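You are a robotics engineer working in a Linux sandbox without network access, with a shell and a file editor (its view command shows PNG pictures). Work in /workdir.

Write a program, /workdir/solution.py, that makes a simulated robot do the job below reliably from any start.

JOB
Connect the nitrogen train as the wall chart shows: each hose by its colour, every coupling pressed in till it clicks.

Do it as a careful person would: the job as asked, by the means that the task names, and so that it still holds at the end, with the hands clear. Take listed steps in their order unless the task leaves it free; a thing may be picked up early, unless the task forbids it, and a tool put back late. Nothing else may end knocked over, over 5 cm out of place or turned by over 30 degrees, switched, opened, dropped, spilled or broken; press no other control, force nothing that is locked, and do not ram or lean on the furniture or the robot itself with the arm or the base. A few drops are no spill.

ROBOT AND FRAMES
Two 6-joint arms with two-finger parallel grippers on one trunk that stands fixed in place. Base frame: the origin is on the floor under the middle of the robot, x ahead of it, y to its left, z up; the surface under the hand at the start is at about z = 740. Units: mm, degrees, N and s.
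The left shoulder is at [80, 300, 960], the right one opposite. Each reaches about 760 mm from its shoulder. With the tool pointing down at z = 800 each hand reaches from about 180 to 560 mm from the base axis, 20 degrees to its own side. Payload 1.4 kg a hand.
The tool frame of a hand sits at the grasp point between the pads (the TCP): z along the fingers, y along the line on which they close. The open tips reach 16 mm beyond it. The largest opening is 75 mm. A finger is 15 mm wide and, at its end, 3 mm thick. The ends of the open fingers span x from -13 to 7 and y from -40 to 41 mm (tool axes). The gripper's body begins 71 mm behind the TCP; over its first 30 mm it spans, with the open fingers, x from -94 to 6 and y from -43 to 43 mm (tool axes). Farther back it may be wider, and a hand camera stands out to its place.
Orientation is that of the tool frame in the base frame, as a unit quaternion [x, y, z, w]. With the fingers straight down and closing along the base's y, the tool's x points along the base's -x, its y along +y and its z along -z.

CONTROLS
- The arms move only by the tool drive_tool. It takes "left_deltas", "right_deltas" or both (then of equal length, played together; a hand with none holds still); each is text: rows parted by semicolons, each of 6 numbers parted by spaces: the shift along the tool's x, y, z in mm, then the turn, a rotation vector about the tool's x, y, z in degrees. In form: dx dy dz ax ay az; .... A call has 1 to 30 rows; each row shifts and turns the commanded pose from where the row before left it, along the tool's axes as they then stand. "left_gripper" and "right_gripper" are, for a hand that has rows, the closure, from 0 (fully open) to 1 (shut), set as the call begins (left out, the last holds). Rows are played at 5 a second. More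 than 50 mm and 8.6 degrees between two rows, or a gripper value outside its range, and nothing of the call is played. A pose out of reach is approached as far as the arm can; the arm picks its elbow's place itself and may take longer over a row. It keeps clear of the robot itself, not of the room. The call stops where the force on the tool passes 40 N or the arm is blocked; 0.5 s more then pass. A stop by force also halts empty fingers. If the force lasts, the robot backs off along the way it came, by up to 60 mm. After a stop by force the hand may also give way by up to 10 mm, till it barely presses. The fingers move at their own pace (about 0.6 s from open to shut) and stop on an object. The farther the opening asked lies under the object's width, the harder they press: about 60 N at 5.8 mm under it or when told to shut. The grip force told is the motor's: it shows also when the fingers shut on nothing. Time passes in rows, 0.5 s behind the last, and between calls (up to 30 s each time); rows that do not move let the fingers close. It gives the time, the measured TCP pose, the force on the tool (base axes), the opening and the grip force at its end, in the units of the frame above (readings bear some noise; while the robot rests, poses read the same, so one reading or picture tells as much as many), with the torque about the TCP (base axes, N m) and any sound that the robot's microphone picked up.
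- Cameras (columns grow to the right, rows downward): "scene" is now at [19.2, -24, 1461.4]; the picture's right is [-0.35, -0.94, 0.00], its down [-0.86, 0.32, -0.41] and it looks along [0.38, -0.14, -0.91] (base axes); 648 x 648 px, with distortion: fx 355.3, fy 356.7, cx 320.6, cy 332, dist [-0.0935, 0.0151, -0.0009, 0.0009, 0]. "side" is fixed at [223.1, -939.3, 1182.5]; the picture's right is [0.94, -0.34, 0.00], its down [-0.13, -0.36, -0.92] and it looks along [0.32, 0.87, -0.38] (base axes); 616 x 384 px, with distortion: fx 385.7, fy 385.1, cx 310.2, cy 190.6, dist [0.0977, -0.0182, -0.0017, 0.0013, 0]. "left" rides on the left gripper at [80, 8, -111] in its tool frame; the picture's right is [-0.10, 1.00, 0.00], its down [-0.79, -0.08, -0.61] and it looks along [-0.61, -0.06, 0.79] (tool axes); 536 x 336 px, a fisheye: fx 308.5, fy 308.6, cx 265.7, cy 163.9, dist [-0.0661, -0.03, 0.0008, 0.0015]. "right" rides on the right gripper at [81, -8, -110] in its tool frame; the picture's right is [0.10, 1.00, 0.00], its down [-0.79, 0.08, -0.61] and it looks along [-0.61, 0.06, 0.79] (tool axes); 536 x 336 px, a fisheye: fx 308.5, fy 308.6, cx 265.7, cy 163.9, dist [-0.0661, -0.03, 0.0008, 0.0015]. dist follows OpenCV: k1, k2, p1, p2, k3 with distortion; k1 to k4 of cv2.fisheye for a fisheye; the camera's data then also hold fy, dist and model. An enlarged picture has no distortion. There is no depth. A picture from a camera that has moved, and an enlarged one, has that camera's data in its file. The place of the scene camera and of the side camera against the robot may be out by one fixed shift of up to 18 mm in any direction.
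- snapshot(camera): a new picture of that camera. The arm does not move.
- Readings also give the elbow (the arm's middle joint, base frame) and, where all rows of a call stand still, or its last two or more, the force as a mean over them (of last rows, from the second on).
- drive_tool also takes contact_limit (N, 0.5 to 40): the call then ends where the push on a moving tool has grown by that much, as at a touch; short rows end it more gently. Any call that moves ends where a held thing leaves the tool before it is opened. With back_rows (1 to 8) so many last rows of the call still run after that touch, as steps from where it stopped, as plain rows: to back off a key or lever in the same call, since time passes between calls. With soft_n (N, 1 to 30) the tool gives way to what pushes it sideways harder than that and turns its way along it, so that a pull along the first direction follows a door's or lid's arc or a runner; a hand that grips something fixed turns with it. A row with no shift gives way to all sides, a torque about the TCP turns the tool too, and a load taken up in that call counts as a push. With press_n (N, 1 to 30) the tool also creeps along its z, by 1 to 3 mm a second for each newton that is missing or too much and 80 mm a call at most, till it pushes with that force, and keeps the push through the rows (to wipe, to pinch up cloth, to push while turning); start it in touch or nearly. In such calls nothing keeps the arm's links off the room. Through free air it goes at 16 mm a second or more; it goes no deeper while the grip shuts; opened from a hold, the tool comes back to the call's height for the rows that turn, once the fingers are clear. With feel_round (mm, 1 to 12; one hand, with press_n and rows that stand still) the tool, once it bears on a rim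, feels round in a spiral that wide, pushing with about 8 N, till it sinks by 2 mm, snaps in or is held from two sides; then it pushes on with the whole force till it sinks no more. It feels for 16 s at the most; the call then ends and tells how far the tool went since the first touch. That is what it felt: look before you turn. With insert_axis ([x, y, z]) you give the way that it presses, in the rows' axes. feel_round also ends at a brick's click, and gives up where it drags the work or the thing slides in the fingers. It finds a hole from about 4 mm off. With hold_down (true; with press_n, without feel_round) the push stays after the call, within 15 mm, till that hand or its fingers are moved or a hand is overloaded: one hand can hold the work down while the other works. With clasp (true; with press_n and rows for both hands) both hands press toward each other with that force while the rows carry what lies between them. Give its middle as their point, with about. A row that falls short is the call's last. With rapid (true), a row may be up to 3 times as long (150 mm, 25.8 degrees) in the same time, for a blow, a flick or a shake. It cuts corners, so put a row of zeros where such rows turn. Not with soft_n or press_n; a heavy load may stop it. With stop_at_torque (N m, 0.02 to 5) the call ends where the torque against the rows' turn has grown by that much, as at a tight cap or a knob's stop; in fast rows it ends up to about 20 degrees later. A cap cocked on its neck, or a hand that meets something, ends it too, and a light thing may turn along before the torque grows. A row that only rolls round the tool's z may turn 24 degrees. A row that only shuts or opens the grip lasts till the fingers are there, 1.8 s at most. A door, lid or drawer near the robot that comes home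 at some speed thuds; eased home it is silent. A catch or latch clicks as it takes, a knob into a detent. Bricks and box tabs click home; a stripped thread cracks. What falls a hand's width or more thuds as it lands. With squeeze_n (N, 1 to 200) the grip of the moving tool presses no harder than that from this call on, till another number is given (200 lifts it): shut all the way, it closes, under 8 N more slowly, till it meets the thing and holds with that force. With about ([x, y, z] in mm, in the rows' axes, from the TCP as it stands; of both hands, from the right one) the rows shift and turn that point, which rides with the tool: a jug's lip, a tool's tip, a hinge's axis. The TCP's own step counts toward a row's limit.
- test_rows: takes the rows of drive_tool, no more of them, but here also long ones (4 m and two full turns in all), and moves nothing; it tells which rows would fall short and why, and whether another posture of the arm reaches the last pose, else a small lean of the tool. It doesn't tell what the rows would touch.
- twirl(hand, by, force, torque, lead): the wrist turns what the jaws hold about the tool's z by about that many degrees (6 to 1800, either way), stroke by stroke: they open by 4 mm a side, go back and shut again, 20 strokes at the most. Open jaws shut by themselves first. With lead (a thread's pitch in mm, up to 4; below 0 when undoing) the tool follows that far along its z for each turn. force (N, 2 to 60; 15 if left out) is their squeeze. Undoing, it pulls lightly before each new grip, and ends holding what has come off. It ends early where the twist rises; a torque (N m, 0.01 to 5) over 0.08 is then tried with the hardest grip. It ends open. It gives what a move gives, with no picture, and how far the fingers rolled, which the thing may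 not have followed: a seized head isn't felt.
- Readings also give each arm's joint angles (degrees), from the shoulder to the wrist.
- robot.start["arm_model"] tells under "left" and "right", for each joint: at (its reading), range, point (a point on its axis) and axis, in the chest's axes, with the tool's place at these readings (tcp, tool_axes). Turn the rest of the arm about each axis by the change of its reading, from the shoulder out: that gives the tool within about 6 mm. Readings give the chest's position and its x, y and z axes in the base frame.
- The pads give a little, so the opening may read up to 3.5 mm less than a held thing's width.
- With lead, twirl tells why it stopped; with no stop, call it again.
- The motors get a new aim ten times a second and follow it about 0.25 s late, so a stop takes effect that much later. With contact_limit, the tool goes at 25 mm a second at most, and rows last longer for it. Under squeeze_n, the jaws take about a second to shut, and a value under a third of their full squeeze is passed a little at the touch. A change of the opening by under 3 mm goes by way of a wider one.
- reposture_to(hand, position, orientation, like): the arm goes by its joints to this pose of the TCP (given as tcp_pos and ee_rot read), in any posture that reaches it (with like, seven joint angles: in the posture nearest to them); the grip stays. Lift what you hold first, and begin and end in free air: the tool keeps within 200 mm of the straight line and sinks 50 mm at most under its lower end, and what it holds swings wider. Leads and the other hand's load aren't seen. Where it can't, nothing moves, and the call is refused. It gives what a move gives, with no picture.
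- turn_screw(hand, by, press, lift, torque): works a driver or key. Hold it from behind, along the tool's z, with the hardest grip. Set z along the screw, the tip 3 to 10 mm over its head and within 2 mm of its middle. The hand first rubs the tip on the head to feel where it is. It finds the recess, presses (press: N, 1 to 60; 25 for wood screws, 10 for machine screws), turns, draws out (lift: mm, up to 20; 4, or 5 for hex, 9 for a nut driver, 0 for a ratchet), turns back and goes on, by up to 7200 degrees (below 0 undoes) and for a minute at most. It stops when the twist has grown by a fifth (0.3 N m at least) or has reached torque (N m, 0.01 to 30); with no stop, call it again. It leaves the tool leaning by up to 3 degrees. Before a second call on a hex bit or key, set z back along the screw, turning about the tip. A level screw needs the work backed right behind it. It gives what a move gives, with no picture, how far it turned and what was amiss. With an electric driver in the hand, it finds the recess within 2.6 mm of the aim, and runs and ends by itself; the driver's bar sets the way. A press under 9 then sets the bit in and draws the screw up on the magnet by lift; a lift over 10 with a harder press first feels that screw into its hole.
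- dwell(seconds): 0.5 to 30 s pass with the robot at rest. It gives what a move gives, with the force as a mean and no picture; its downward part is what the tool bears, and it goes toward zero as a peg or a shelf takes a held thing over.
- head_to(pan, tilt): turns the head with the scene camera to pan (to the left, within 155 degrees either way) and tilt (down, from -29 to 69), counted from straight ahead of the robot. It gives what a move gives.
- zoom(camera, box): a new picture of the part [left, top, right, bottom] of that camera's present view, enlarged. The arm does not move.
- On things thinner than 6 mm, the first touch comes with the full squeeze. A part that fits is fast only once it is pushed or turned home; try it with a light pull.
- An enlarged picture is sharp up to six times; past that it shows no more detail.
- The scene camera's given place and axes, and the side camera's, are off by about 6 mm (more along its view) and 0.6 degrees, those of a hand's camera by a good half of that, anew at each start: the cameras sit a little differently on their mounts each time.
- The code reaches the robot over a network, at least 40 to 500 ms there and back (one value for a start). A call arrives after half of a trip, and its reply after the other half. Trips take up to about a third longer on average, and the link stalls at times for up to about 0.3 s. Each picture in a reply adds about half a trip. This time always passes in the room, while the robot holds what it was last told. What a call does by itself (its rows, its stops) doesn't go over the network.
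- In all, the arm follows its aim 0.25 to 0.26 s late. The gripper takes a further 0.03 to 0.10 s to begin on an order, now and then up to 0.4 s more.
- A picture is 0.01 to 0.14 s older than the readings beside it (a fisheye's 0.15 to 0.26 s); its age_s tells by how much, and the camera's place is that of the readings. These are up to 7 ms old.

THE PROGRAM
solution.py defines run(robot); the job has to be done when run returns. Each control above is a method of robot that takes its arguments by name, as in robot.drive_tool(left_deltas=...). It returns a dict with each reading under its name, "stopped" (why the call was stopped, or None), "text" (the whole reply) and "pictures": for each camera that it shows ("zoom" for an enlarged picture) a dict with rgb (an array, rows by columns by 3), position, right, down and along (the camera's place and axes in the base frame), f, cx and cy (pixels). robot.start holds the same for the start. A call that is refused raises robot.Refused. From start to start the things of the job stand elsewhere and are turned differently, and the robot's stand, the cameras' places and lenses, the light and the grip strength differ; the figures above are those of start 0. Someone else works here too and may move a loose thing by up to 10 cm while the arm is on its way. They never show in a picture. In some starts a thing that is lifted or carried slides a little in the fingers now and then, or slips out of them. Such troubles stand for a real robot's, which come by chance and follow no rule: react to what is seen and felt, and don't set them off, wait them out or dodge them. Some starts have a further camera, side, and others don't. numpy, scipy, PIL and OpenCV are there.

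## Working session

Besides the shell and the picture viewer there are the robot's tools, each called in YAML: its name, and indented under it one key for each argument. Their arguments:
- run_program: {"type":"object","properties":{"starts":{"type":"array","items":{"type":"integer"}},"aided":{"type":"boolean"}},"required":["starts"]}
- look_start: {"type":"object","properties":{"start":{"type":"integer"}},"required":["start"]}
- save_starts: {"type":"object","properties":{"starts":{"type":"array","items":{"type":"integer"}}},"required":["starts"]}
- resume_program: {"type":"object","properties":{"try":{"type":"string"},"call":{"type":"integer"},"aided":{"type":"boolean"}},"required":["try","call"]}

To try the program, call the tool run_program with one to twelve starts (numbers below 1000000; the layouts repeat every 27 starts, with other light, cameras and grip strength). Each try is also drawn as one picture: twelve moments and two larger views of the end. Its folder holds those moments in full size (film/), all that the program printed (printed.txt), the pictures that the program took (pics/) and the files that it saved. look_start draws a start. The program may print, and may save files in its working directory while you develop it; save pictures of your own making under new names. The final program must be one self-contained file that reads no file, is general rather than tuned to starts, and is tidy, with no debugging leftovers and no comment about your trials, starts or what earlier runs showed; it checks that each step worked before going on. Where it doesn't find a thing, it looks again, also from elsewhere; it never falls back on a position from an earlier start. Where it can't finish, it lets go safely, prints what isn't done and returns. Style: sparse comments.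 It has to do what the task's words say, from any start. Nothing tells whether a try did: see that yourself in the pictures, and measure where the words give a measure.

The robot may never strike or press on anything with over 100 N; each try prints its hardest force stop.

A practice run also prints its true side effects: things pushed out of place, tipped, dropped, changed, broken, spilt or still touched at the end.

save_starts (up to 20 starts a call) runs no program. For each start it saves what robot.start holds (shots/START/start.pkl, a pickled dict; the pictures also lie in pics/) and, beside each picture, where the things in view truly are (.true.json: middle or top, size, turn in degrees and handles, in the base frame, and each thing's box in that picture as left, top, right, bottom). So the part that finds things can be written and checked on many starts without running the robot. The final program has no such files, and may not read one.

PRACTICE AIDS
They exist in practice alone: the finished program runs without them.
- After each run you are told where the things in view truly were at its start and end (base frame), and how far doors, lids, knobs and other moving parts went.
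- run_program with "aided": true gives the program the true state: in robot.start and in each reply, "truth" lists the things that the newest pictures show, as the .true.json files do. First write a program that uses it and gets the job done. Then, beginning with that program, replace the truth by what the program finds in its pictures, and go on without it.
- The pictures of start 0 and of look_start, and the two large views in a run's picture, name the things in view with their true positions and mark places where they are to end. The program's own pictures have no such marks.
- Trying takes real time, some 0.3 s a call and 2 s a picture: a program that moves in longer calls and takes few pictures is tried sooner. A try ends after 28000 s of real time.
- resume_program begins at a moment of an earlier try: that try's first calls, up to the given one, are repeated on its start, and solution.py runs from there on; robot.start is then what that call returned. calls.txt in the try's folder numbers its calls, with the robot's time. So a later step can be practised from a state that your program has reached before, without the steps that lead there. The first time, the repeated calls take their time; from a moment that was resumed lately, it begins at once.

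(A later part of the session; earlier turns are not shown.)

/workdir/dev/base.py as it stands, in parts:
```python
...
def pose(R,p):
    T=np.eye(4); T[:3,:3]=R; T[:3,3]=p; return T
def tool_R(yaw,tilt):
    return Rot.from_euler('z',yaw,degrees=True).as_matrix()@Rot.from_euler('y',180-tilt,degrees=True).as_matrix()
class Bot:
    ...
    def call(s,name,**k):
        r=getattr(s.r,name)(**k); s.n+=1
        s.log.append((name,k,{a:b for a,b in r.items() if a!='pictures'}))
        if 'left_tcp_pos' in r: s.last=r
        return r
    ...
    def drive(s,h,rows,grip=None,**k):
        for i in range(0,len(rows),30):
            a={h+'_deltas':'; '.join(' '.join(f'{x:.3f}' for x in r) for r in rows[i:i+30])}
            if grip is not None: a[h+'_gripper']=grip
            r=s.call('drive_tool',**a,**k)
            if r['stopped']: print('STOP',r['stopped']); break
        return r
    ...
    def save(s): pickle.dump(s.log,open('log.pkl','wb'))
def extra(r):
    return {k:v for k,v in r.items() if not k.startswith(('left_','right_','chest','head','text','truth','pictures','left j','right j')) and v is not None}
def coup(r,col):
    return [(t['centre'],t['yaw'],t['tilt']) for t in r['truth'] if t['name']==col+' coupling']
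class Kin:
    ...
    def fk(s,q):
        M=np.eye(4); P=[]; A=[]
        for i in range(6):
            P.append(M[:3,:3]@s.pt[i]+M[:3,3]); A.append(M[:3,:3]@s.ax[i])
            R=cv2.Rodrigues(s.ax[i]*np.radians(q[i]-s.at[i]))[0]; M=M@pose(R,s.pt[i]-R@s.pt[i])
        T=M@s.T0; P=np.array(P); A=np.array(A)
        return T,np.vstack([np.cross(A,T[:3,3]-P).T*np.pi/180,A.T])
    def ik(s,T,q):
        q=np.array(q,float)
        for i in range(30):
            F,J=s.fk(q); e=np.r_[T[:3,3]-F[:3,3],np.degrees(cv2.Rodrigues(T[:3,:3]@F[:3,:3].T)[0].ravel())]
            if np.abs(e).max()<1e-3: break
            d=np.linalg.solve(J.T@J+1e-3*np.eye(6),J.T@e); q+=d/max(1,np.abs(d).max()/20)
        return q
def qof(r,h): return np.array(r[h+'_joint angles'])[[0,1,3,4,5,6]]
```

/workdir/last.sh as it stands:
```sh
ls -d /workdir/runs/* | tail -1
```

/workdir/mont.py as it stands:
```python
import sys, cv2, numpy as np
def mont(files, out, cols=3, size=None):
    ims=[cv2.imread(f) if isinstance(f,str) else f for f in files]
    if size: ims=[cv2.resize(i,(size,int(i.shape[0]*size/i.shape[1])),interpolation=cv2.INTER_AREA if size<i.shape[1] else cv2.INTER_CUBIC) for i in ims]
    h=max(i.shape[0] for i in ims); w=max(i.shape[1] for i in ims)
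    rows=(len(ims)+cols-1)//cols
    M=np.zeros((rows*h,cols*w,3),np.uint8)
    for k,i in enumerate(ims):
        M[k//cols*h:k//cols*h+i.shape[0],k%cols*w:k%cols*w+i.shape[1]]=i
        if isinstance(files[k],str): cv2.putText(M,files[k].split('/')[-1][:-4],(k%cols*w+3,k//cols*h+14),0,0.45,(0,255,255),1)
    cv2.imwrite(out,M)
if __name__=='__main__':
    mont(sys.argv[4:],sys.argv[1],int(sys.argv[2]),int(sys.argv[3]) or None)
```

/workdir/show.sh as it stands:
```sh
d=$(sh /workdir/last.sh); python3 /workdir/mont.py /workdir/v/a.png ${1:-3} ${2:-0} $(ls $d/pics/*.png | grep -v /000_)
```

run_program:
  starts: [0]
  aided: true

```text
start 0: the program ran to its end; ended at 25 s after 24 calls; force stops 1, the hardest at 40 N; side effects: none; picture: runs/008_start0/film.png
truly, at the start (base frame, mm): blue hose middle [230.0, 51.0, 743.0]; blue coupling middle [332.0, 77.0, 747.0], turned -90.0 degrees; blue coupling middle [332.0, 27.0, 747.0], turned -89.0 degrees; red hose middle [329.0, 166.0, 743.0]; red coupling middle [434.0, 165.0, 747.0], turned -105.0 degrees; red coupling middle [421.0, 116.0, 747.0], turned -105.0 degrees; yellow hose middle [261.0, -318.0, 743.0]; yellow coupling middle [346.0, -256.0, 747.0], turned -68.0 degrees; yellow coupling middle [364.0, -303.0, 747.0], turned -68.0 degrees; green hose middle [301.0, -46.0, 743.0]; green coupling middle [404.0, -68.0, 747.0], turned -116.0 degrees; green coupling middle [381.0, -113.0, 747.0], turned -116.0 degrees; black hose middle [287.0, -476.0, 743.0]; black coupling middle [366.0, -407.0, 747.0], turned -63.0 degrees; black coupling middle [389.0, -452.0, 747.0], turned -62.0 degrees
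truly, at the end (base frame, mm): blue hose middle [230.0, 51.0, 743.0]; blue coupling middle [332.0, 77.0, 747.0], turned -90.0 degrees; blue coupling middle [332.0, 27.0, 747.0], turned -89.0 degrees; red hose middle [329.0, 167.0, 743.0]; red coupling middle [434.0, 165.0, 747.0], turned -105.0 degrees; red coupling middle [422.0, 122.0, 747.0], turned -102.0 degrees; yellow hose middle [261.0, -318.0, 743.0]; yellow coupling middle [346.0, -256.0, 747.0], turned -68.0 degrees; yellow coupling middle [364.0, -303.0, 747.0], turned -68.0 degrees; green hose middle [301.0, -46.0, 743.0]; green coupling middle [404.0, -68.0, 747.0], turned -116.0 degrees; green coupling middle [381.0, -113.0, 747.0], turned -116.0 degrees; black hose middle [287.0, -476.0, 743.0]; black coupling middle [366.0, -407.0, 747.0], turned -63.0 degrees; black coupling middle [389.0, -452.0, 747.0], turned -62.0 degrees
2 left at [379.6 148.7 956.2] err [-0.4 -1.3  6.2] [-0.8 -0.2 -0.6] F [0.7, 0.7, 0.5] w 33.3 {'time': 3.4}
3 left at [391.1 120.9 813.8] err [ 2.7  1.5 -3.2] [ 0.1 -0.1  1. ] F [-0.6, -1.0, 2.4] w 33.3 {'time': 5.2}
4 left at [400.6 122.2 778.1] err [-7.8  2.8 -3.9] [ 1.1  0.7 -0.2] F [-3.0, 1.3, 2.1] w 33.3 {'time': 6.5}
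5 left at [409.2 119.1 777.7] err [ 0.8 -0.3  0.7] [ 0.3 -0.1  0.1] F [-2.5, 1.8, 1.9] w 33.3 {'time': 7.3}
[412.6 118.1 774.3] [-1.2, -0.4, 1.2]
[412.  118.  770.6] [-0.6, -0.7, 1.9]
[409.  119.2 765.6] [0.6, -0.7, 1.8]
[407.5 120.4 759.3] [1.0, -0.4, 1.6]
[407.1 120.3 756.8] [-4.8, 1.1, 9.5]
STOP stopped in row 1 (left hand): the force on the tool passed its limit at 40 N (the readings are from after the stop); the commanded pose is now the measured one
24.5 0.0 [([434.0, 165.0, 747.0], -105.0, 91), ([422.0, 122.0, 747.0], -102.0, 91)]
15 left at [400.5 120.3 804.9] err [ 2.1  0.9 -2.1] [-0.1 -0.5 -0. ] F [2.0, -0.5, -2.6] w 24.5 {'time': 17.4, 'stops so far': '1, the hardest at 40 N'}
[([434.0, 165.0, 747.0], -105.0, 91), ([422.0, 122.0, 747.0], -102.0, 91)]
18 left at [369.9 -56.9 824.7] err [-2.6  0.1  5.2] [-0.8  0.5 -0.7] F [-1.9, 4.5, 0.3] w 24.5 {'time': 21.2, 'stops so far': '1, the hardest at 40 N'}
[([434.0, 165.0, 747.0], -105.0, 91), ([422.0, 122.0, 747.0], -102.0, 91)]
19 left at [387.9 -56.3 787.7] err [-4.6  0.7 -1.8] [0.5 0.9 0.4] F [-3.2, 3.7, 0.6] w 24.5 {'time': 22.8, 'stops so far': '1, the hardest at 40 N'}
[([434.0, 165.0, 747.0], -105.0, 91), ([422.0, 122.0, 747.0], -102.0, 91)]
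20 left at [406.2 -59.4 791. ] err [-1.3 -2.4  1.5] [ 0.2 -0.5  0.2] F [-3.1, 3.1, 0.6] w 24.5 {'time': 24.3, 'stops so far': '1, the hardest at 40 N'}
[([434.0, 165.0, 747.0], -105.0, 91), ([422.0, 122.0, 747.0], -102.0, 91)]
[([434.0, 165.0, 747.0], -105.0, 91), ([422.0, 122.0, 747.0], -102.0, 91)]
```

```bash
cd /workdir; sh show.sh 3 536
```

```text
(no output)
```

View /workdir/v/a.png

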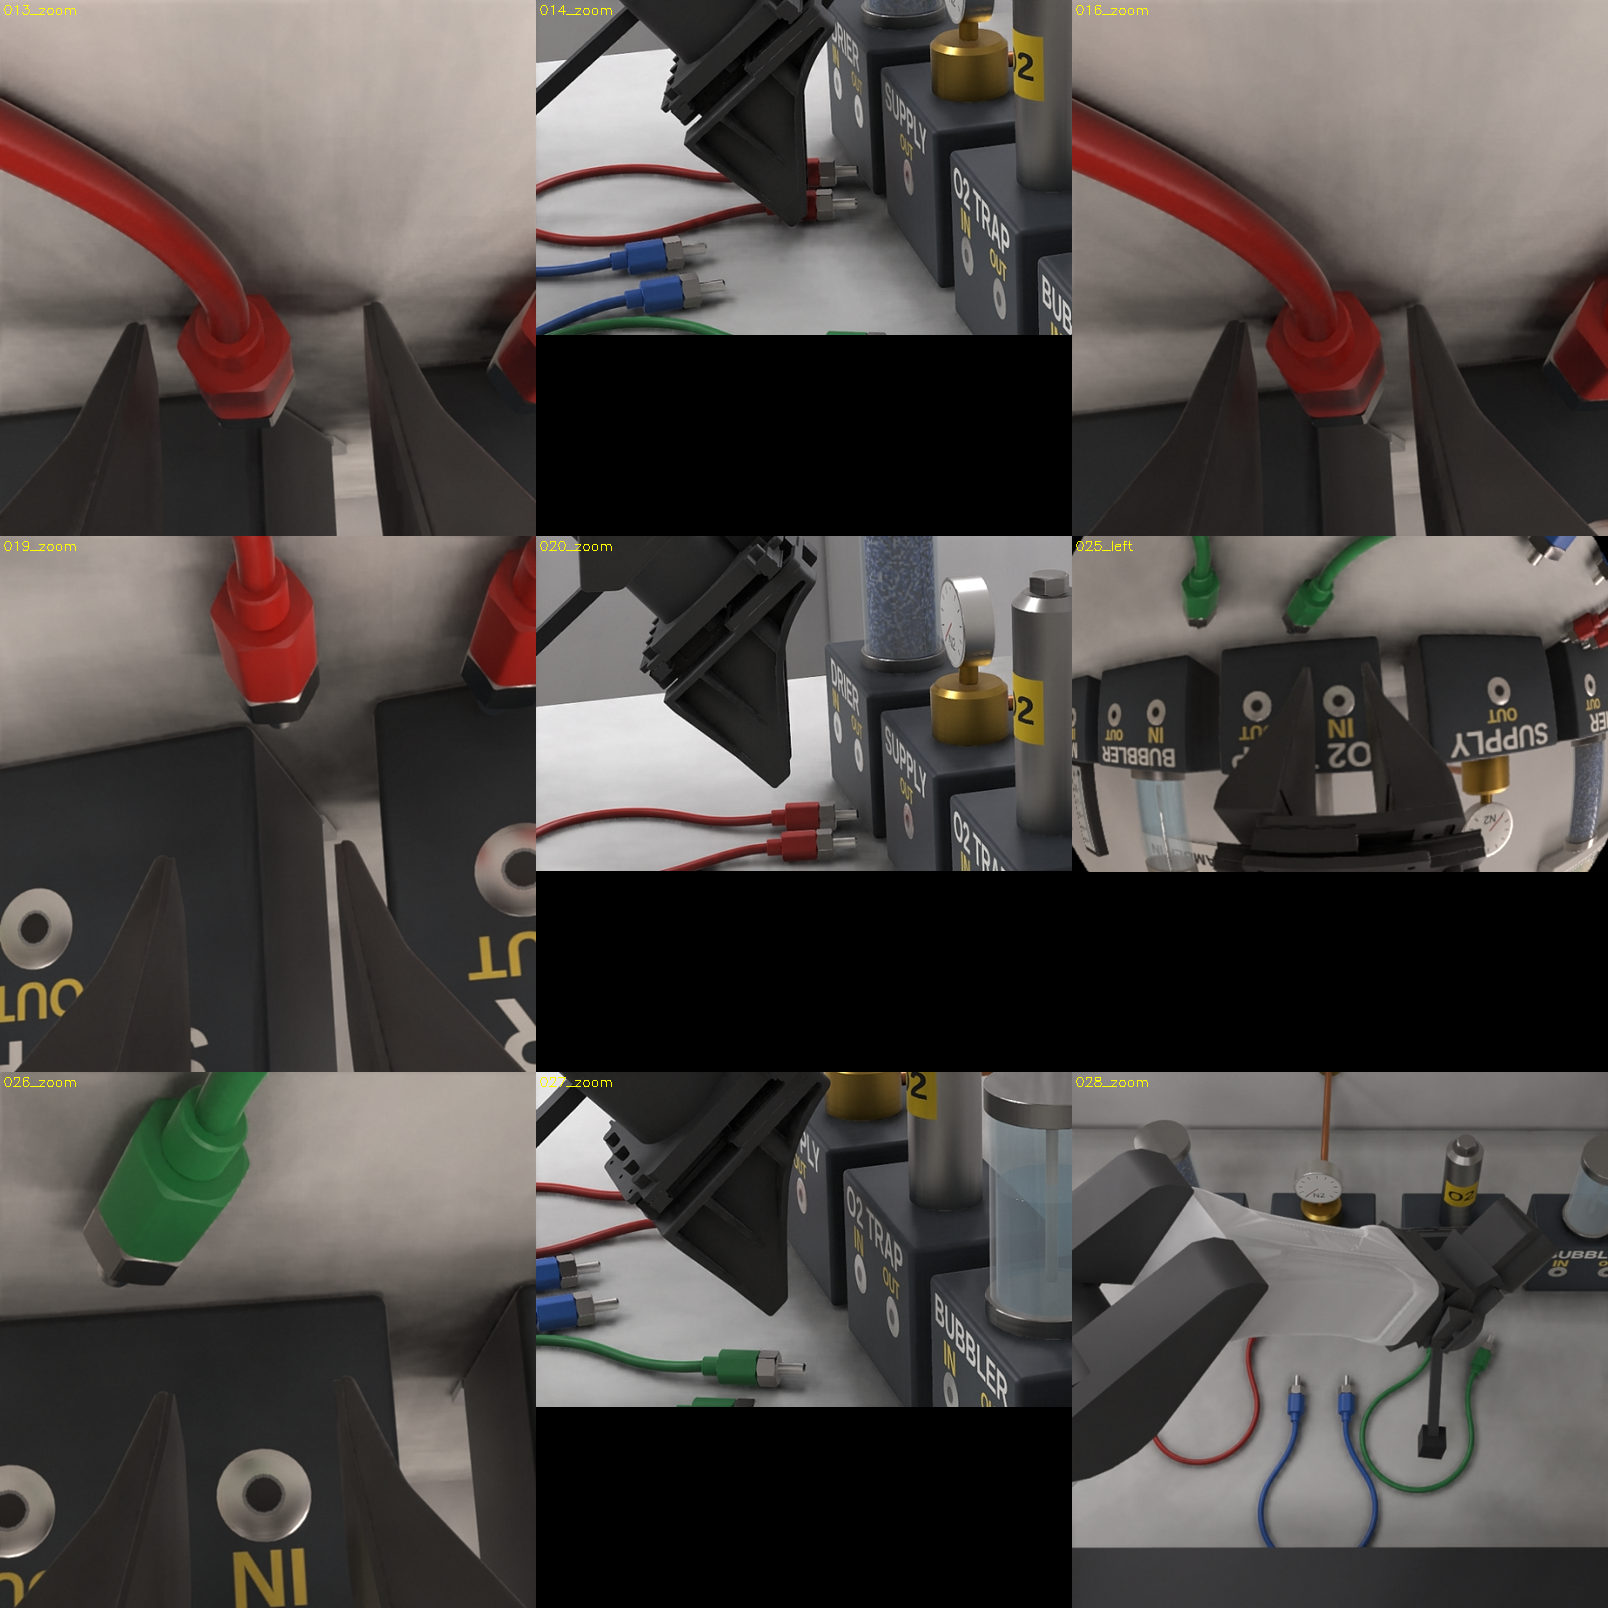

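```bash
cd /workdir; cat >> dev/base.py <<'EOF'
FRIC=np.array([0.25,0.75,0.55,0.65,0.4,0.45])
class Arm:
    def __init__(s,b,h,start):
        s.b=b; s.h=h; s.K=Kin(start,h); s.C=b.T(h)
    def q(s): return s.K.ik(s.b.T(s.h),qof(s.b.last,s.h))
    def send(s,Ts,step=30,**k):
        rows=[]
        for T in Ts: rows+=s.b.rows(s.C,T,step); s.C=T
        r=s.b.drive(s.h,rows,**k)
        if r['stopped'] or 'out of reach' in r['text'] or 'press_n' in k: s.C=s.b.T(s.h); print('RESYNC',extra(r))
        return r
    def go(s,T,step=30,tol=0.7,tries=5,**k):
        gain=np.full(6,0.8); last=np.zeros(6)
        for i in range(tries):
            q=s.q(); qt=s.K.ik(T,q); d=qt-q; qc=s.K.ik(s.C,q)
            sg=np.where(np.abs(d)>0.04,np.sign(d),0)
            if i==0: c=qt+FRIC*0.8*np.clip(d/0.15,-1,1)
            else: c=np.where(sg*(qc-q)>FRIC*0.6,qc+d,np.where(sg==0,qc,qt+FRIC*0.7*sg))
            r=s.send([s.K.fk(c)[0]],step,**k)
            E=s.b.T(s.h); e=E[:3,3]-T[:3,3]; a=np.degrees(Rot.from_matrix(E[:3,:3]@T[:3,:3].T).as_rotvec())
            print('  ',s.b.n,i,'err',e,a,'F',r[s.h+'_force'])
            if np.linalg.norm(e)<tol or r['stopped']: break
        return r
EOF
cat > dev/e4.py <<'EOF'
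def run(robot):
    b=Bot(robot); h='left'; A=Arm(b,h,robot.start)
    b.call('head_to',pan=0,tilt=60)
    R=tool_R(-15,42); c=np.array([421,116,747.5]); ax=tool_R(-15,90)[:,2]
    g=c-ax*(6+7)+[0,0,9.5]
    A.go(pose(tool_R(0,20),[380,150,950]),grip=0.55,tries=1)
    A.go(pose(R,g+[-10,0,60]),tries=1)
    A.go(pose(R,g+[0,0,20]),tol=1.5)
    A.go(pose(R,g+[0,0,2.5]),step=5)
    r=b.drive(h,[np.zeros(6)]*4,grip=1); print(r[h+'_gripper_width'],r[h+'_gripper_force'],coup(r,'red'))
    b.call('zoom',camera=h,box=[188,40,348,200])
    r=A.go(pose(R,g+[-10,0,50]),step=10,tries=1); print(coup(r,'red'))
    b.call('zoom',camera=h,box=[188,40,348,200])
    b.call('zoom',camera='side',box=[200,130,300,192])
    R=tool_R(0,42); ax=np.array([1,0,0.])
    P=np.array([460,-57,780.]); t=P-ax*(30.5+7)+[0,0,9.5]
    r=A.go(pose(R,t+[-50,0,30]),step=15,tries=1); print(coup(r,'red'))
    r=A.go(pose(R,t+[-30,0,0]),step=10); print(coup(r,'red'))
    r=A.go(pose(R,t+[-10,0,0]),step=5); print(coup(r,'red'),r[h+'_gripper_width'])
    b.call('snapshot',camera=h)
    b.call('zoom',camera=h,box=[188,40,348,200])
    b.call('zoom',camera='side',box=[220,160,320,222])
    b.save()
EOF
cat dev/base.py dev/e4.py > solution.py
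```

```text
(no output)
```

run_program:
  starts: [0]
  aided: true

```text
start 0: the program ran to its end; ended at 30 s after 27 calls; force stops 0; side effects: train red hose b is still touched; picture: runs/009_start0/film.png
truly, at the start (base frame, mm): blue hose middle [230.0, 51.0, 743.0]; blue coupling middle [332.0, 77.0, 747.0], turned -90.0 degrees; blue coupling middle [332.0, 27.0, 747.0], turned -89.0 degrees; red hose middle [329.0, 166.0, 743.0]; red coupling middle [434.0, 165.0, 747.0], turned -105.0 degrees; red coupling middle [421.0, 116.0, 747.0], turned -105.0 degrees; yellow hose middle [261.0, -318.0, 743.0]; yellow coupling middle [346.0, -256.0, 747.0], turned -68.0 degrees; yellow coupling middle [364.0, -303.0, 747.0], turned -68.0 degrees; green hose middle [301.0, -46.0, 743.0]; green coupling middle [404.0, -68.0, 747.0], turned -116.0 degrees; green coupling middle [381.0, -113.0, 747.0], turned -116.0 degrees; black hose middle [287.0, -476.0, 743.0]; black coupling middle [366.0, -407.0, 747.0], turned -63.0 degrees; black coupling middle [389.0, -452.0, 747.0], turned -62.0 degrees
truly, at the end (base frame, mm): blue hose middle [232.0, 48.0, 743.0]; blue coupling middle [332.0, 57.0, 747.0], turned -97.0 degrees; blue coupling middle [332.0, 27.0, 747.0], turned -89.0 degrees; red hose middle [313.0, -6.0, 756.0]; red coupling middle [388.0, 103.0, 748.0], turned -51.0 degrees; red coupling middle [430.0, -54.0, 777.0], turned -88.0 degrees; yellow hose middle [261.0, -318.0, 743.0]; yellow coupling middle [346.0, -256.0, 747.0], turned -68.0 degrees; yellow coupling middle [364.0, -303.0, 747.0], turned -68.0 degrees; green hose middle [301.0, -46.0, 743.0]; green coupling middle [404.0, -68.0, 747.0], turned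 -116.0 degrees; green coupling middle [381.0, -113.0, 747.0], turned -116.0 degrees; black hose middle [287.0, -476.0, 743.0]; black coupling middle [366.0, -407.0, 747.0], turned -63.0 degrees; black coupling middle [389.0, -452.0, 747.0], turned -62.0 degrees
   2 0 err [-0.5 -2.2  0.5] [-0.2  0.1  0.1] F [0.7, 0.7, 0.6]
   3 0 err [-0.2 -0.2 -0.8] [-0.2 -0.   0.2] F [-0.1, -0.4, 2.3]
   4 0 err [-1.8 -1.2  0.3] [ 0.   0.2 -0. ] F [-2.6, 2.0, 2.1]
   5 1 err [ 0.1  0.3 -1.1] [0.1 0.3 0. ] F [-2.5, 0.7, 1.9]
   6 0 err [-0.4 -0.6  0. ] [-0.  -0.1 -0. ] F [0.4, 0.6, 1.8]
   7 1 err [-0.6  1.4 -0.9] [ 0.3  0.1 -0.1] F [-1.6, 0.0, 1.5]
   8 2 err [-0.6  0.  -0.1] [ 0.1  0.1 -0.1] F [-0.2, 0.8, -0.7]
15.0 60.5 [([434.0, 165.0, 747.0], -105.0, 91), ([421.0, 119.0, 748.0], -103.0, 91)]
   11 0 err [-1.1  1.  -1.7] [-0.   0.4 -0.2] F [1.3, 0.6, -3.3]
[([434.0, 165.0, 748.0], -105.0, 90), ([411.0, 121.0, 793.0], -103.0, 90)]
   14 0 err [-1.1  1.   0.1] [ 0.2  0.4 -0.5] F [-2.4, 4.5, 0.0]
[([388.0, 104.0, 748.0], -55.0, 87), ([389.0, -50.0, 806.0], -88.0, 91)]
   15 0 err [-1.5  1.6 -0.1] [ 0.4  0.2 -0.1] F [-1.7, 2.2, 0.5]
   16 1 err [ 1.9 -1.7  1.9] [-0.6 -0.5  0. ] F [-1.9, 2.6, 1.2]
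   17 2 err [-1.4 -1.1 -0.2] [-0.1  0.1 -0.1] F [0.3, 0.4, -0.2]
   18 3 err [ 0.1  0.8 -0.6] [ 0.3  0.2 -0.2] F [-0.2, 0.4, 1.2]
   19 4 err [ 0.  -2.5  0.6] [-0.4 -0.3 -0. ] F [1.5, -1.3, -1.5]
[([388.0, 103.0, 748.0], -55.0, 87), ([410.0, -54.0, 776.0], -88.0, 92)]
   20 0 err [-1.7  3.3 -0.6] [ 0.4  0.2 -0.1] F [-2.2, 2.4, 0.3]
   21 1 err [-1.6 -0.6  0.1] [ 0.3  0.1 -0.2] F [-2.2, 2.9, 0.3]
   22 2 err [-1.2  2.1 -1.9] [ 0.2  0.1 -0.2] F [0.1, -1.1, 0.6]
   23 3 err [-2.8  3.7 -4.3] [0.6 0.6 0.2] F [-1.3, 2.5, 1.0]
   24 4 err [ 1.8 -1.5  0.6] [-0.2 -0.1 -0.1] F [-1.4, 2.3, -1.2]
[([388.0, 103.0, 748.0], -51.0, 87), ([430.0, -54.0, 777.0], -88.0, 91)] 15.0
```

```bash
cd /workdir; sh show.sh 3 536
```

```text
(no output)
```

View /workdir/v/a.png

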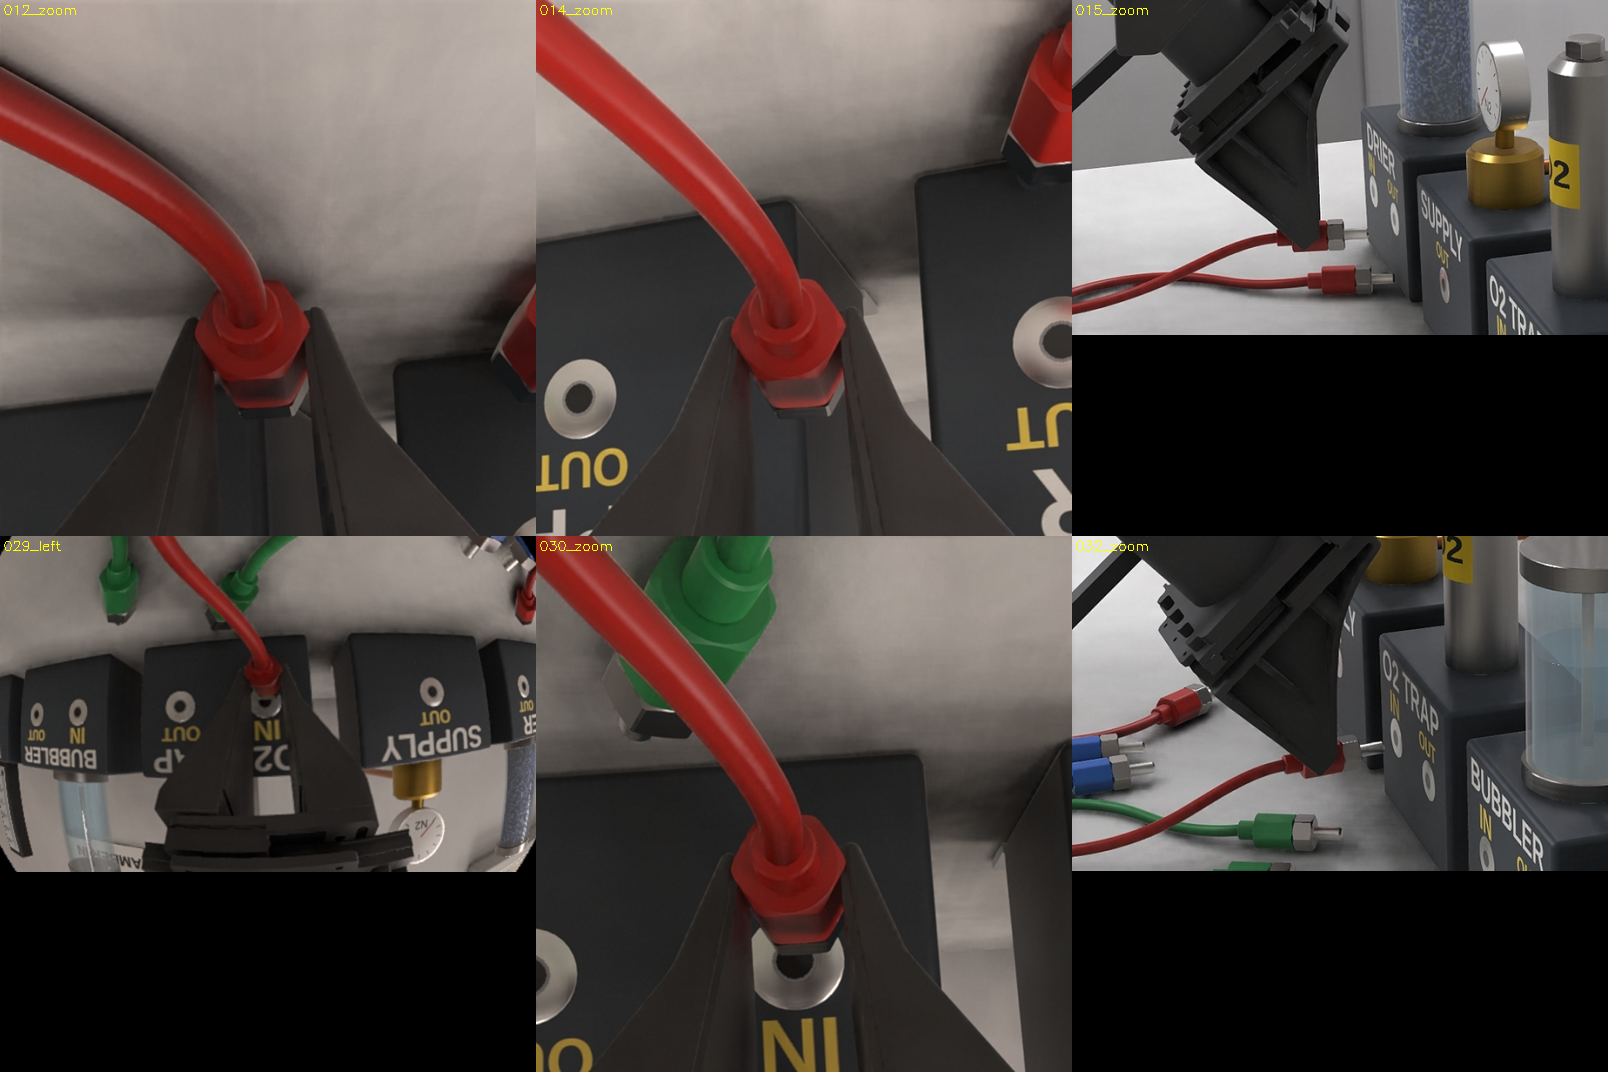

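```bash
cd /workdir; tail -4 $(sh last.sh)/calls.txt; cat > dev/e5.py <<'EOF'
def run(robot):
    b=Bot(robot); h='left'; st=pickle.load(open('/workdir/shots/0/start.pkl','rb'))
    r=b.call('dwell',seconds=0.5)
    A=Arm(b,h,st)
    ax=[-np.cos(np.radians(42)),0,np.sin(np.radians(42))]
    def rep(r):
        print(b.T(h)[:3,3],np.degrees(Rot.from_matrix(b.T(h)[:3,:3]@tool_R(0,42).T).as_rotvec()),'F',r[h+'_force'],r[h+'_wrist_torque'],r[h+'_gripper_width'],extra(r),coup(r,'red'))
    rep(r)
    R=b.T(h)[:3,:3]
    r=b.drive(h,[np.r_[R.T@[0,0,2.],0,0,0]]*3); rep(r)
    b.call('zoom',camera=h,box=[188,70,348,230])
    r=b.drive(h,[np.zeros(6)]*5,press_n=15,feel_round=5,insert_axis=ax); rep(r)
    b.call('zoom',camera=h,box=[188,70,348,230])
    r=b.call('zoom',camera='side',box=[220,160,320,222]); rep(b.last)
    r=b.drive(h,[np.zeros(6)]*10,press_n=25,insert_axis=ax); rep(r)
    b.call('zoom',camera=h,box=[188,70,348,230])
    r=b.call('zoom',camera='side',box=[220,160,320,222]); rep(b.last)
    b.save()
EOF
cat dev/base.py dev/e5.py > solution.py
```

```text
24 29.1 s drive_tool
25 29.3 s snapshot
26 29.5 s zoom
27 29.8 s zoom
```

resume_program:
  try: "runs/009_start0"
  call: 27
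  aided: true

```text
start 0: the program ran to its end; ended at 41 s after 9 calls; force stops 0; side effects: train red hose b is still touched; picture: runs/010_start0/film.png
truly, at the start (base frame, mm): blue hose middle [230.0, 51.0, 743.0]; blue coupling middle [332.0, 77.0, 747.0], turned -90.0 degrees; blue coupling middle [332.0, 27.0, 747.0], turned -89.0 degrees; red hose middle [329.0, 166.0, 743.0]; red coupling middle [434.0, 165.0, 747.0], turned -105.0 degrees; red coupling middle [421.0, 116.0, 747.0], turned -105.0 degrees; yellow hose middle [261.0, -318.0, 743.0]; yellow coupling middle [346.0, -256.0, 747.0], turned -68.0 degrees; yellow coupling middle [364.0, -303.0, 747.0], turned -68.0 degrees; green hose middle [301.0, -46.0, 743.0]; green coupling middle [404.0, -68.0, 747.0], turned -116.0 degrees; green coupling middle [381.0, -113.0, 747.0], turned -116.0 degrees; black hose middle [287.0, -476.0, 743.0]; black coupling middle [366.0, -407.0, 747.0], turned -63.0 degrees; black coupling middle [389.0, -452.0, 747.0], turned -62.0 degrees
truly, at the end (base frame, mm): blue hose middle [233.0, 47.0, 743.0]; blue coupling middle [333.0, 54.0, 747.0], turned -98.0 degrees; blue coupling middle [332.0, 27.0, 747.0], turned -89.0 degrees; red hose middle [319.0, -8.0, 766.0]; red coupling middle [388.0, 103.0, 748.0], turned -49.0 degrees; red coupling middle [439.0, -55.0, 786.0], turned -93.0 degrees; yellow hose middle [261.0, -318.0, 743.0]; yellow coupling middle [346.0, -256.0, 747.0], turned -68.0 degrees; yellow coupling middle [364.0, -303.0, 747.0], turned -68.0 degrees; green hose middle [301.0, -46.0, 743.0]; green coupling middle [404.0, -68.0, 747.0], turned -116.0 degrees; green coupling middle [381.0, -113.0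, 747.0], turned -116.0 degrees; black hose middle [287.0, -476.0, 743.0]; black coupling middle [366.0, -407.0, 747.0], turned -63.0 degrees; black coupling middle [389.0, -452.0, 747.0], turned -62.0 degrees
[414.2 -59.1 790.4] [-0.3 -0.2 -0.1] F [-2.8, 1.7, -1.4] [-0.04, -0.03, 0.03] 15.0 {'time': 31.1} [([388.0, 103.0, 748.0], -51.0, 87), ([430.0, -55.0, 777.0], -88.0, 91)]
[413.4 -57.8 790.9] [ 0.   0.1 -0.1] F [-0.1, -0.1, -2.1] [-0.01, -0.05, 0.02] 15.0 {'time': 32.3} [([388.0, 103.0, 748.0], -51.0, 87), ([429.0, -53.0, 777.0], -88.0, 91)]
STOP stopped in row 5 (left hand): it sank and bears again, or is held from two sides; the commanded pose is now the measured one
[429.2 -59.  799.2] [ 2.7  6.  -3.8] F [2.0, -1.1, 0.2] [0.04, 0.04, -0.01] 15.0 {'stopped': 'stopped in row 5 (left hand): it sank and bears again, or is held from two sides; the commanded pose is now the measured one', 'time': 37.2, 'the left tool went since the first touch': [8.2, 0.9, -0.3], 'stopped in row 5 (left hand)': 'it sank and bears again, or is held from two sides; the commanded pose is now the measured one'} [([388.0, 103.0, 748.0], -49.0, 87), ([443.0, -56.0, 784.0], -92.0, 85)]
[429.2 -59.  799.2] [ 2.7  6.  -3.8] F [2.0, -1.1, 0.2] [0.04, 0.04, -0.01] 15.0 {'stopped': 'stopped in row 5 (left hand): it sank and bears again, or is held from two sides; the commanded pose is now the measured one', 'time': 37.2, 'the left tool went since the first touch': [8.2, 0.9, -0.3], 'stopped in row 5 (left hand)': 'it sank and bears again, or is held from two sides; the commanded pose is now the measured one'} [([388.0, 103.0, 748.0], -49.0, 87), ([443.0, -56.0, 784.0], -92.0, 85)]
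[429.3 -57.6 800.6] [ 5.9 10.8 -4.4] F [-22.4, 11.9, 8.8] [-1.51, -2.52, -0.08] 15.0 {'time': 40.5} [([388.0, 103.0, 748.0], -49.0, 86), ([439.0, -55.0, 786.0], -93.0, 80)]
[429.3 -57.6 800.6] [ 5.9 10.8 -4.4] F [-22.4, 11.9, 8.8] [-1.51, -2.52, -0.08] 15.0 {'time': 40.5} [([388.0, 103.0, 748.0], -49.0, 86), ([439.0, -55.0, 786.0], -93.0, 80)]
```

```bash
cd /workdir; sh last.sh; sh show.sh 3 536
```

```text
/workdir/runs/010_start0
```

View /workdir/v/a.png

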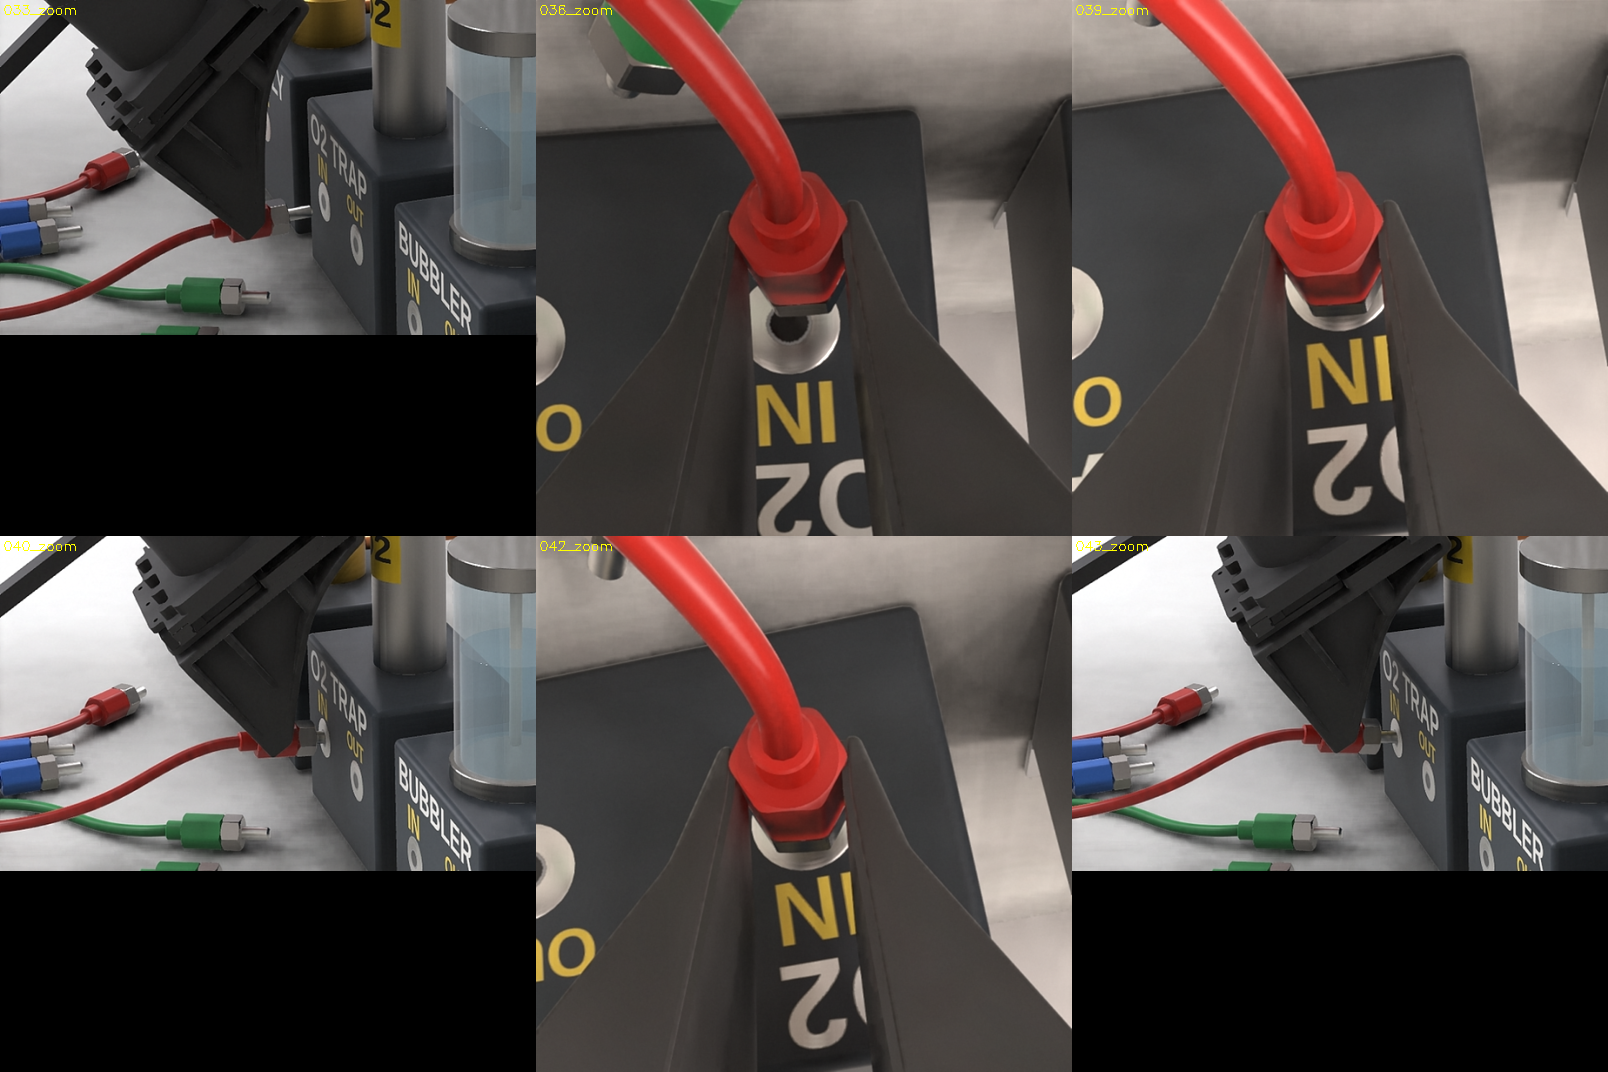

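```bash
cd /workdir; cat > dev/stiff.py <<'EOF'
exec(open('/workdir/dev/base.py').read())
import sys
np.set_printoptions(precision=3)
for run,h in (('006_start0','right'),('009_start0','left')):
    L=pickle.load(open(f'/workdir/runs/{run}/log.pkl','rb')); st=pickle.load(open('/workdir/shots/0/start.pkl','rb'))
    K=Kin(st,h); C=pose(Rot.from_quat(st[h+'_ee_rot']).as_matrix(),st[h+'_tcp_pos']); D=[];TT=[];E=[]
    for name,k,r in L:
        if name!='drive_tool': continue
        for row in k[h+'_deltas'].split(';'):
            v=np.array(row.split(),float); C=C@pose(Rot.from_rotvec(v[3:],degrees=True).as_matrix(),v[:3])
        T=pose(Rot.from_quat(r[h+'_ee_rot']).as_matrix(),r[h+'_tcp_pos']); q=K.ik(T,qof(r,h)); qc=K.ik(C,q); J=K.fk(q)[1]
        tau=J[:3].T@r[h+'_force']*180/np.pi/1000+J[3:].T@r[h+'_wrist_torque']
        D.append(q-qc); TT.append(tau); E.append(q-qof(r,h))
    D=np.array(D);TT=np.array(TT); print('ik-q',np.mean(E,0),np.std(E,0))
    for i in range(6):
        p=np.polyfit(D[:,i],TT[:,i],1); print(h,i,'Nm/rad',p[0]*57.3,'off',p[1],'res',np.std(np.polyval(p,D[:,i])-TT[:,i]),'sd',D[:,i].std())
EOF
python3 dev/stiff.py
```

```text
ik-q [ 0.011  0.013  0.021 -0.017 -0.01   0.005] [0.055 0.04  0.052 0.065 0.08  0.059]
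right 0 Nm/rad 19.419413828274454 off -0.09346949322887865 res 0.1982287378183033 sd 0.2201835311564928
right 1 Nm/rad 21.274373717905522 off 0.01441553697994637 res 0.29477851148862755 sd 0.5426421424375507
right 2 Nm/rad 57.36788505750014 off -0.05323743914495869 res 0.3037606717042766 sd 0.3943978279283636
right 3 Nm/rad -17.797109077532838 off 0.06175154329974298 res 0.22008059060758087 sd 0.40164172201298454
right 4 Nm/rad -6.172936430782275 off 0.015713397865475442 res 0.09952476392384554 sd 0.3122645367836459
right 5 Nm/rad 5.1160917539270985 off -0.01526598733900828 res 0.04014631736901765 sd 0.34819591834285624
ik-q [-0.002  0.009  0.042 -0.047  0.014  0.014] [0.037 0.053 0.068 0.09  0.063 0.05 ]
left 0 Nm/rad 20.761206520857986 off -0.1782274966470251 res 0.20624452605433022 sd 0.21347789158424701
left 1 Nm/rad 24.277948721137086 off 0.28801379294648677 res 0.40131645209436073 sd 0.6280744133856342
left 2 Nm/rad 43.34752749536576 off 0.1586938598045793 res 0.5021257033309889 sd 0.5098533058386254
left 3 Nm/rad -1.477488906797925 off 0.277116008402932 res 0.3659291022991324 sd 0.4880886724689675
left 4 Nm/rad 0.18285258273566335 off 0.08900476986090165 res 0.09337721471681362 sd 0.4150265163026556
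left 5 Nm/rad 4.562309152588527 off -0.04773951942924608 res 0.06389396711745586 sd 0.41291273978365545
```

```bash
cd /workdir; cat >> dev/base.py <<'EOF'
def cmd_from_log(run,h,start=0):
    L=pickle.load(open(f'/workdir/runs/{run}/log.pkl','rb')); st=pickle.load(open(f'/workdir/shots/{start}/start.pkl','rb'))
    C=pose(Rot.from_quat(st[h+'_ee_rot']).as_matrix(),st[h+'_tcp_pos'])
    for name,k,r in L:
        if name!='drive_tool' or h+'_deltas' not in k: continue
        for row in k[h+'_deltas'].split(';'):
            v=np.array(row.split(),float); C=C@pose(Rot.from_rotvec(v[3:],degrees=True).as_matrix(),v[:3])
    return C
EOF
cat > dev/e5.py <<'EOF'
def run(robot):
    np.set_printoptions(precision=2)
    b=Bot(robot); h='left'; st=pickle.load(open('/workdir/shots/0/start.pkl','rb'))
    r=b.call('dwell',seconds=0.5)
    A=Arm(b,h,st); A.C=cmd_from_log('009_start0',h); C0=A.C.copy()
    for d in (0,10,15,20,25,30,35,40,30,20,10):
        T=C0.copy(); T[:3,3]+=[d,0,-4]
        r=A.send([T,T,T,T],step=3); q=A.q(); qc=A.K.ik(A.C,q); J=A.K.fk(q)[1]
        tau=J[:3].T@r[h+'_force']*180/np.pi/1000+J[3:].T@r[h+'_wrist_torque']
        print(d,b.T(h)[:3,3],'F',r[h+'_force'],r[h+'_wrist_torque'],'dq',q-qc,'tau',tau,coup(r,'red')[1])
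    print(J)
    b.save()
EOF
cat dev/base.py dev/e5.py > solution.py
```

```text
(no output)
```

resume_program:
  try: "runs/009_start0"
  call: 27
  aided: true

```text
start 0: the program ran to its end; ended at 51 s after 12 calls; force stops 0; side effects: train red hose b is still touched; picture: runs/011_start0/film.png
truly, at the start (base frame, mm): blue hose middle [230.0, 51.0, 743.0]; blue coupling middle [332.0, 77.0, 747.0], turned -90.0 degrees; blue coupling middle [332.0, 27.0, 747.0], turned -89.0 degrees; red hose middle [329.0, 166.0, 743.0]; red coupling middle [434.0, 165.0, 747.0], turned -105.0 degrees; red coupling middle [421.0, 116.0, 747.0], turned -105.0 degrees; yellow hose middle [261.0, -318.0, 743.0]; yellow coupling middle [346.0, -256.0, 747.0], turned -68.0 degrees; yellow coupling middle [364.0, -303.0, 747.0], turned -68.0 degrees; green hose middle [301.0, -46.0, 743.0]; green coupling middle [404.0, -68.0, 747.0], turned -116.0 degrees; green coupling middle [381.0, -113.0, 747.0], turned -116.0 degrees; black hose middle [287.0, -476.0, 743.0]; black coupling middle [366.0, -407.0, 747.0], turned -63.0 degrees; black coupling middle [389.0, -452.0, 747.0], turned -62.0 degrees
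truly, at the end (base frame, mm): blue hose middle [233.0, 47.0, 743.0]; blue coupling middle [333.0, 54.0, 747.0], turned -98.0 degrees; blue coupling middle [332.0, 27.0, 747.0], turned -89.0 degrees; red hose middle [322.0, -10.0, 758.0]; red coupling middle [388.0, 103.0, 748.0], turned -49.0 degrees; red coupling middle [444.0, -57.0, 781.0], turned -89.0 degrees; yellow hose middle [261.0, -318.0, 743.0]; yellow coupling middle [346.0, -256.0, 747.0], turned -68.0 degrees; yellow coupling middle [364.0, -303.0, 747.0], turned -68.0 degrees; green hose middle [301.0, -46.0, 743.0]; green coupling middle [404.0, -68.0, 747.0], turned -116.0 degrees; green coupling middle [381.0, -113.0, 747.0], turned -116.0 degrees; black hose middle [287.0, -476.0, 743.0]; black coupling middle [366.0, -407.0, 747.0], turned -63.0 degrees; black coupling middle [389.0, -452.0, 747.0], turned -62.0 degrees
0 [414.1 -59.3 790.3] F [-0.9, 1.0, -0.5] [0.02, -0.03, 0.01] dq [0.17 0.23 0.16 0.92 0.38 0.2 ] tau [-0.04  0.47  0.62  0.33  0.03 -0.05] ([430.0, -55.0, 777.0], -88.0, 91)
10 [422.3 -60.8 794.4] F [-3.0, 2.7, 0.9] [-0.02, -0.04, 0.08] dq [ 0.44 -0.58  0.8   0.57  0.47  0.29] tau [ 0.02  0.18  1.09  0.74  0.12 -0.05] ([437.0, -57.0, 781.0], -88.0, 92)
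15 [423.5 -60.5 794.5] F [-3.5, 3.7, 1.3] [-0.05, -0.11, 0.07] dq [ 0.68 -0.93  1.18  1.02  0.23  0.24] tau [-0.15  0.1   1.29  0.88  0.23 -0.08] ([439.0, -57.0, 781.0], -89.0, 91)
20 [424.6 -60.2 794.8] F [-5.7, 3.9, 1.7] [-0.06, -0.09, 0.08] dq [ 0.91 -1.3   1.52  1.59 -0.    0.32] tau [ 0.55  0.16  1.7   1.19  0.03 -0.07] ([439.0, -57.0, 782.0], -89.0, 91)
25 [427.6 -59.9 795. ] F [-5.6, 2.8, 2.2] [-0.02, -0.09, 0.1] dq [ 1.04 -1.35  1.36  2.34 -0.02  0.25] tau [ 0.89 -0.21  1.25  0.99 -0.03 -0.03] ([442.0, -57.0, 782.0], -89.0, 90)
30 [428.8 -59.3 795.6] F [-9.2, 4.4, 4.2] [-0.01, -0.17, 0.1] dq [ 1.26 -1.65  1.43  3.3  -0.22  0.11] tau [ 1.58 -0.66  1.83  1.56 -0.06 -0.1 ] ([443.0, -57.0, 782.0], -90.0, 90)
35 [429.5 -59.2 795.5] F [-8.5, 5.2, 5.6] [-0.03, -0.16, 0.09] dq [ 1.62 -1.92  1.74  3.86 -0.15  0.13] tau [ 1.04 -1.33  1.45  1.49  0.16 -0.13] ([443.0, -56.0, 782.0], -90.0, 90)
40 [430.4 -58.9 795.8] F [-11.7, 5.0, 5.9] [0.0, -0.2, 0.12] dq [ 1.89 -2.18  1.87  4.72 -0.28  0.02] tau [ 2.23 -1.18  2.    1.91 -0.14 -0.12] ([443.0, -56.0, 782.0], -91.0, 89)
30 [429.9 -59.4 795.8] F [-5.0, -1.5, 5.7] [0.07, -0.06, 0.07] dq [ 1.09 -1.06 -0.09  4.9  -0.65 -0.84] tau [ 2.28 -2.46 -1.    0.   -0.31  0.08] ([444.0, -56.0, 782.0], -91.0, 90)
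20 [428.9 -60.1 794.7] F [-1.5, -1.0, 4.3] [0.08, -0.02, -0.01] dq [ 0.57 -0.53  0.05  2.42 -0.06 -0.82] tau [ 0.92 -2.04 -1.19 -0.28 -0.   -0.02] ([444.0, -57.0, 781.0], -90.0, 91)
10 [427.1 -61.9 794.3] F [0.7, -0.9, 1.9] [0.06, 0.05, -0.06] dq [-0.02  0.03 -0.28  0.62 -0.1  -0.87] tau [ 0.14 -1.05 -0.9  -0.34  0.03 -0.04] ([444.0, -57.0, 781.0], -89.0, 92)
[[-6.32 -1.81 -3.82 -2.36  1.81 -0.01]
 [-6.41  2.26  4.78  2.94  2.14 -0.77]
 [-0.   -8.58 -5.29 -1.57  0.91  0.01]
 [ 0.    0.78  0.78  0.78  0.54 -0.67]
 [ 0.    0.62  0.62  0.62 -0.67  0.02]
 [-1.    0.    0.    0.    0.51  0.74]]
```

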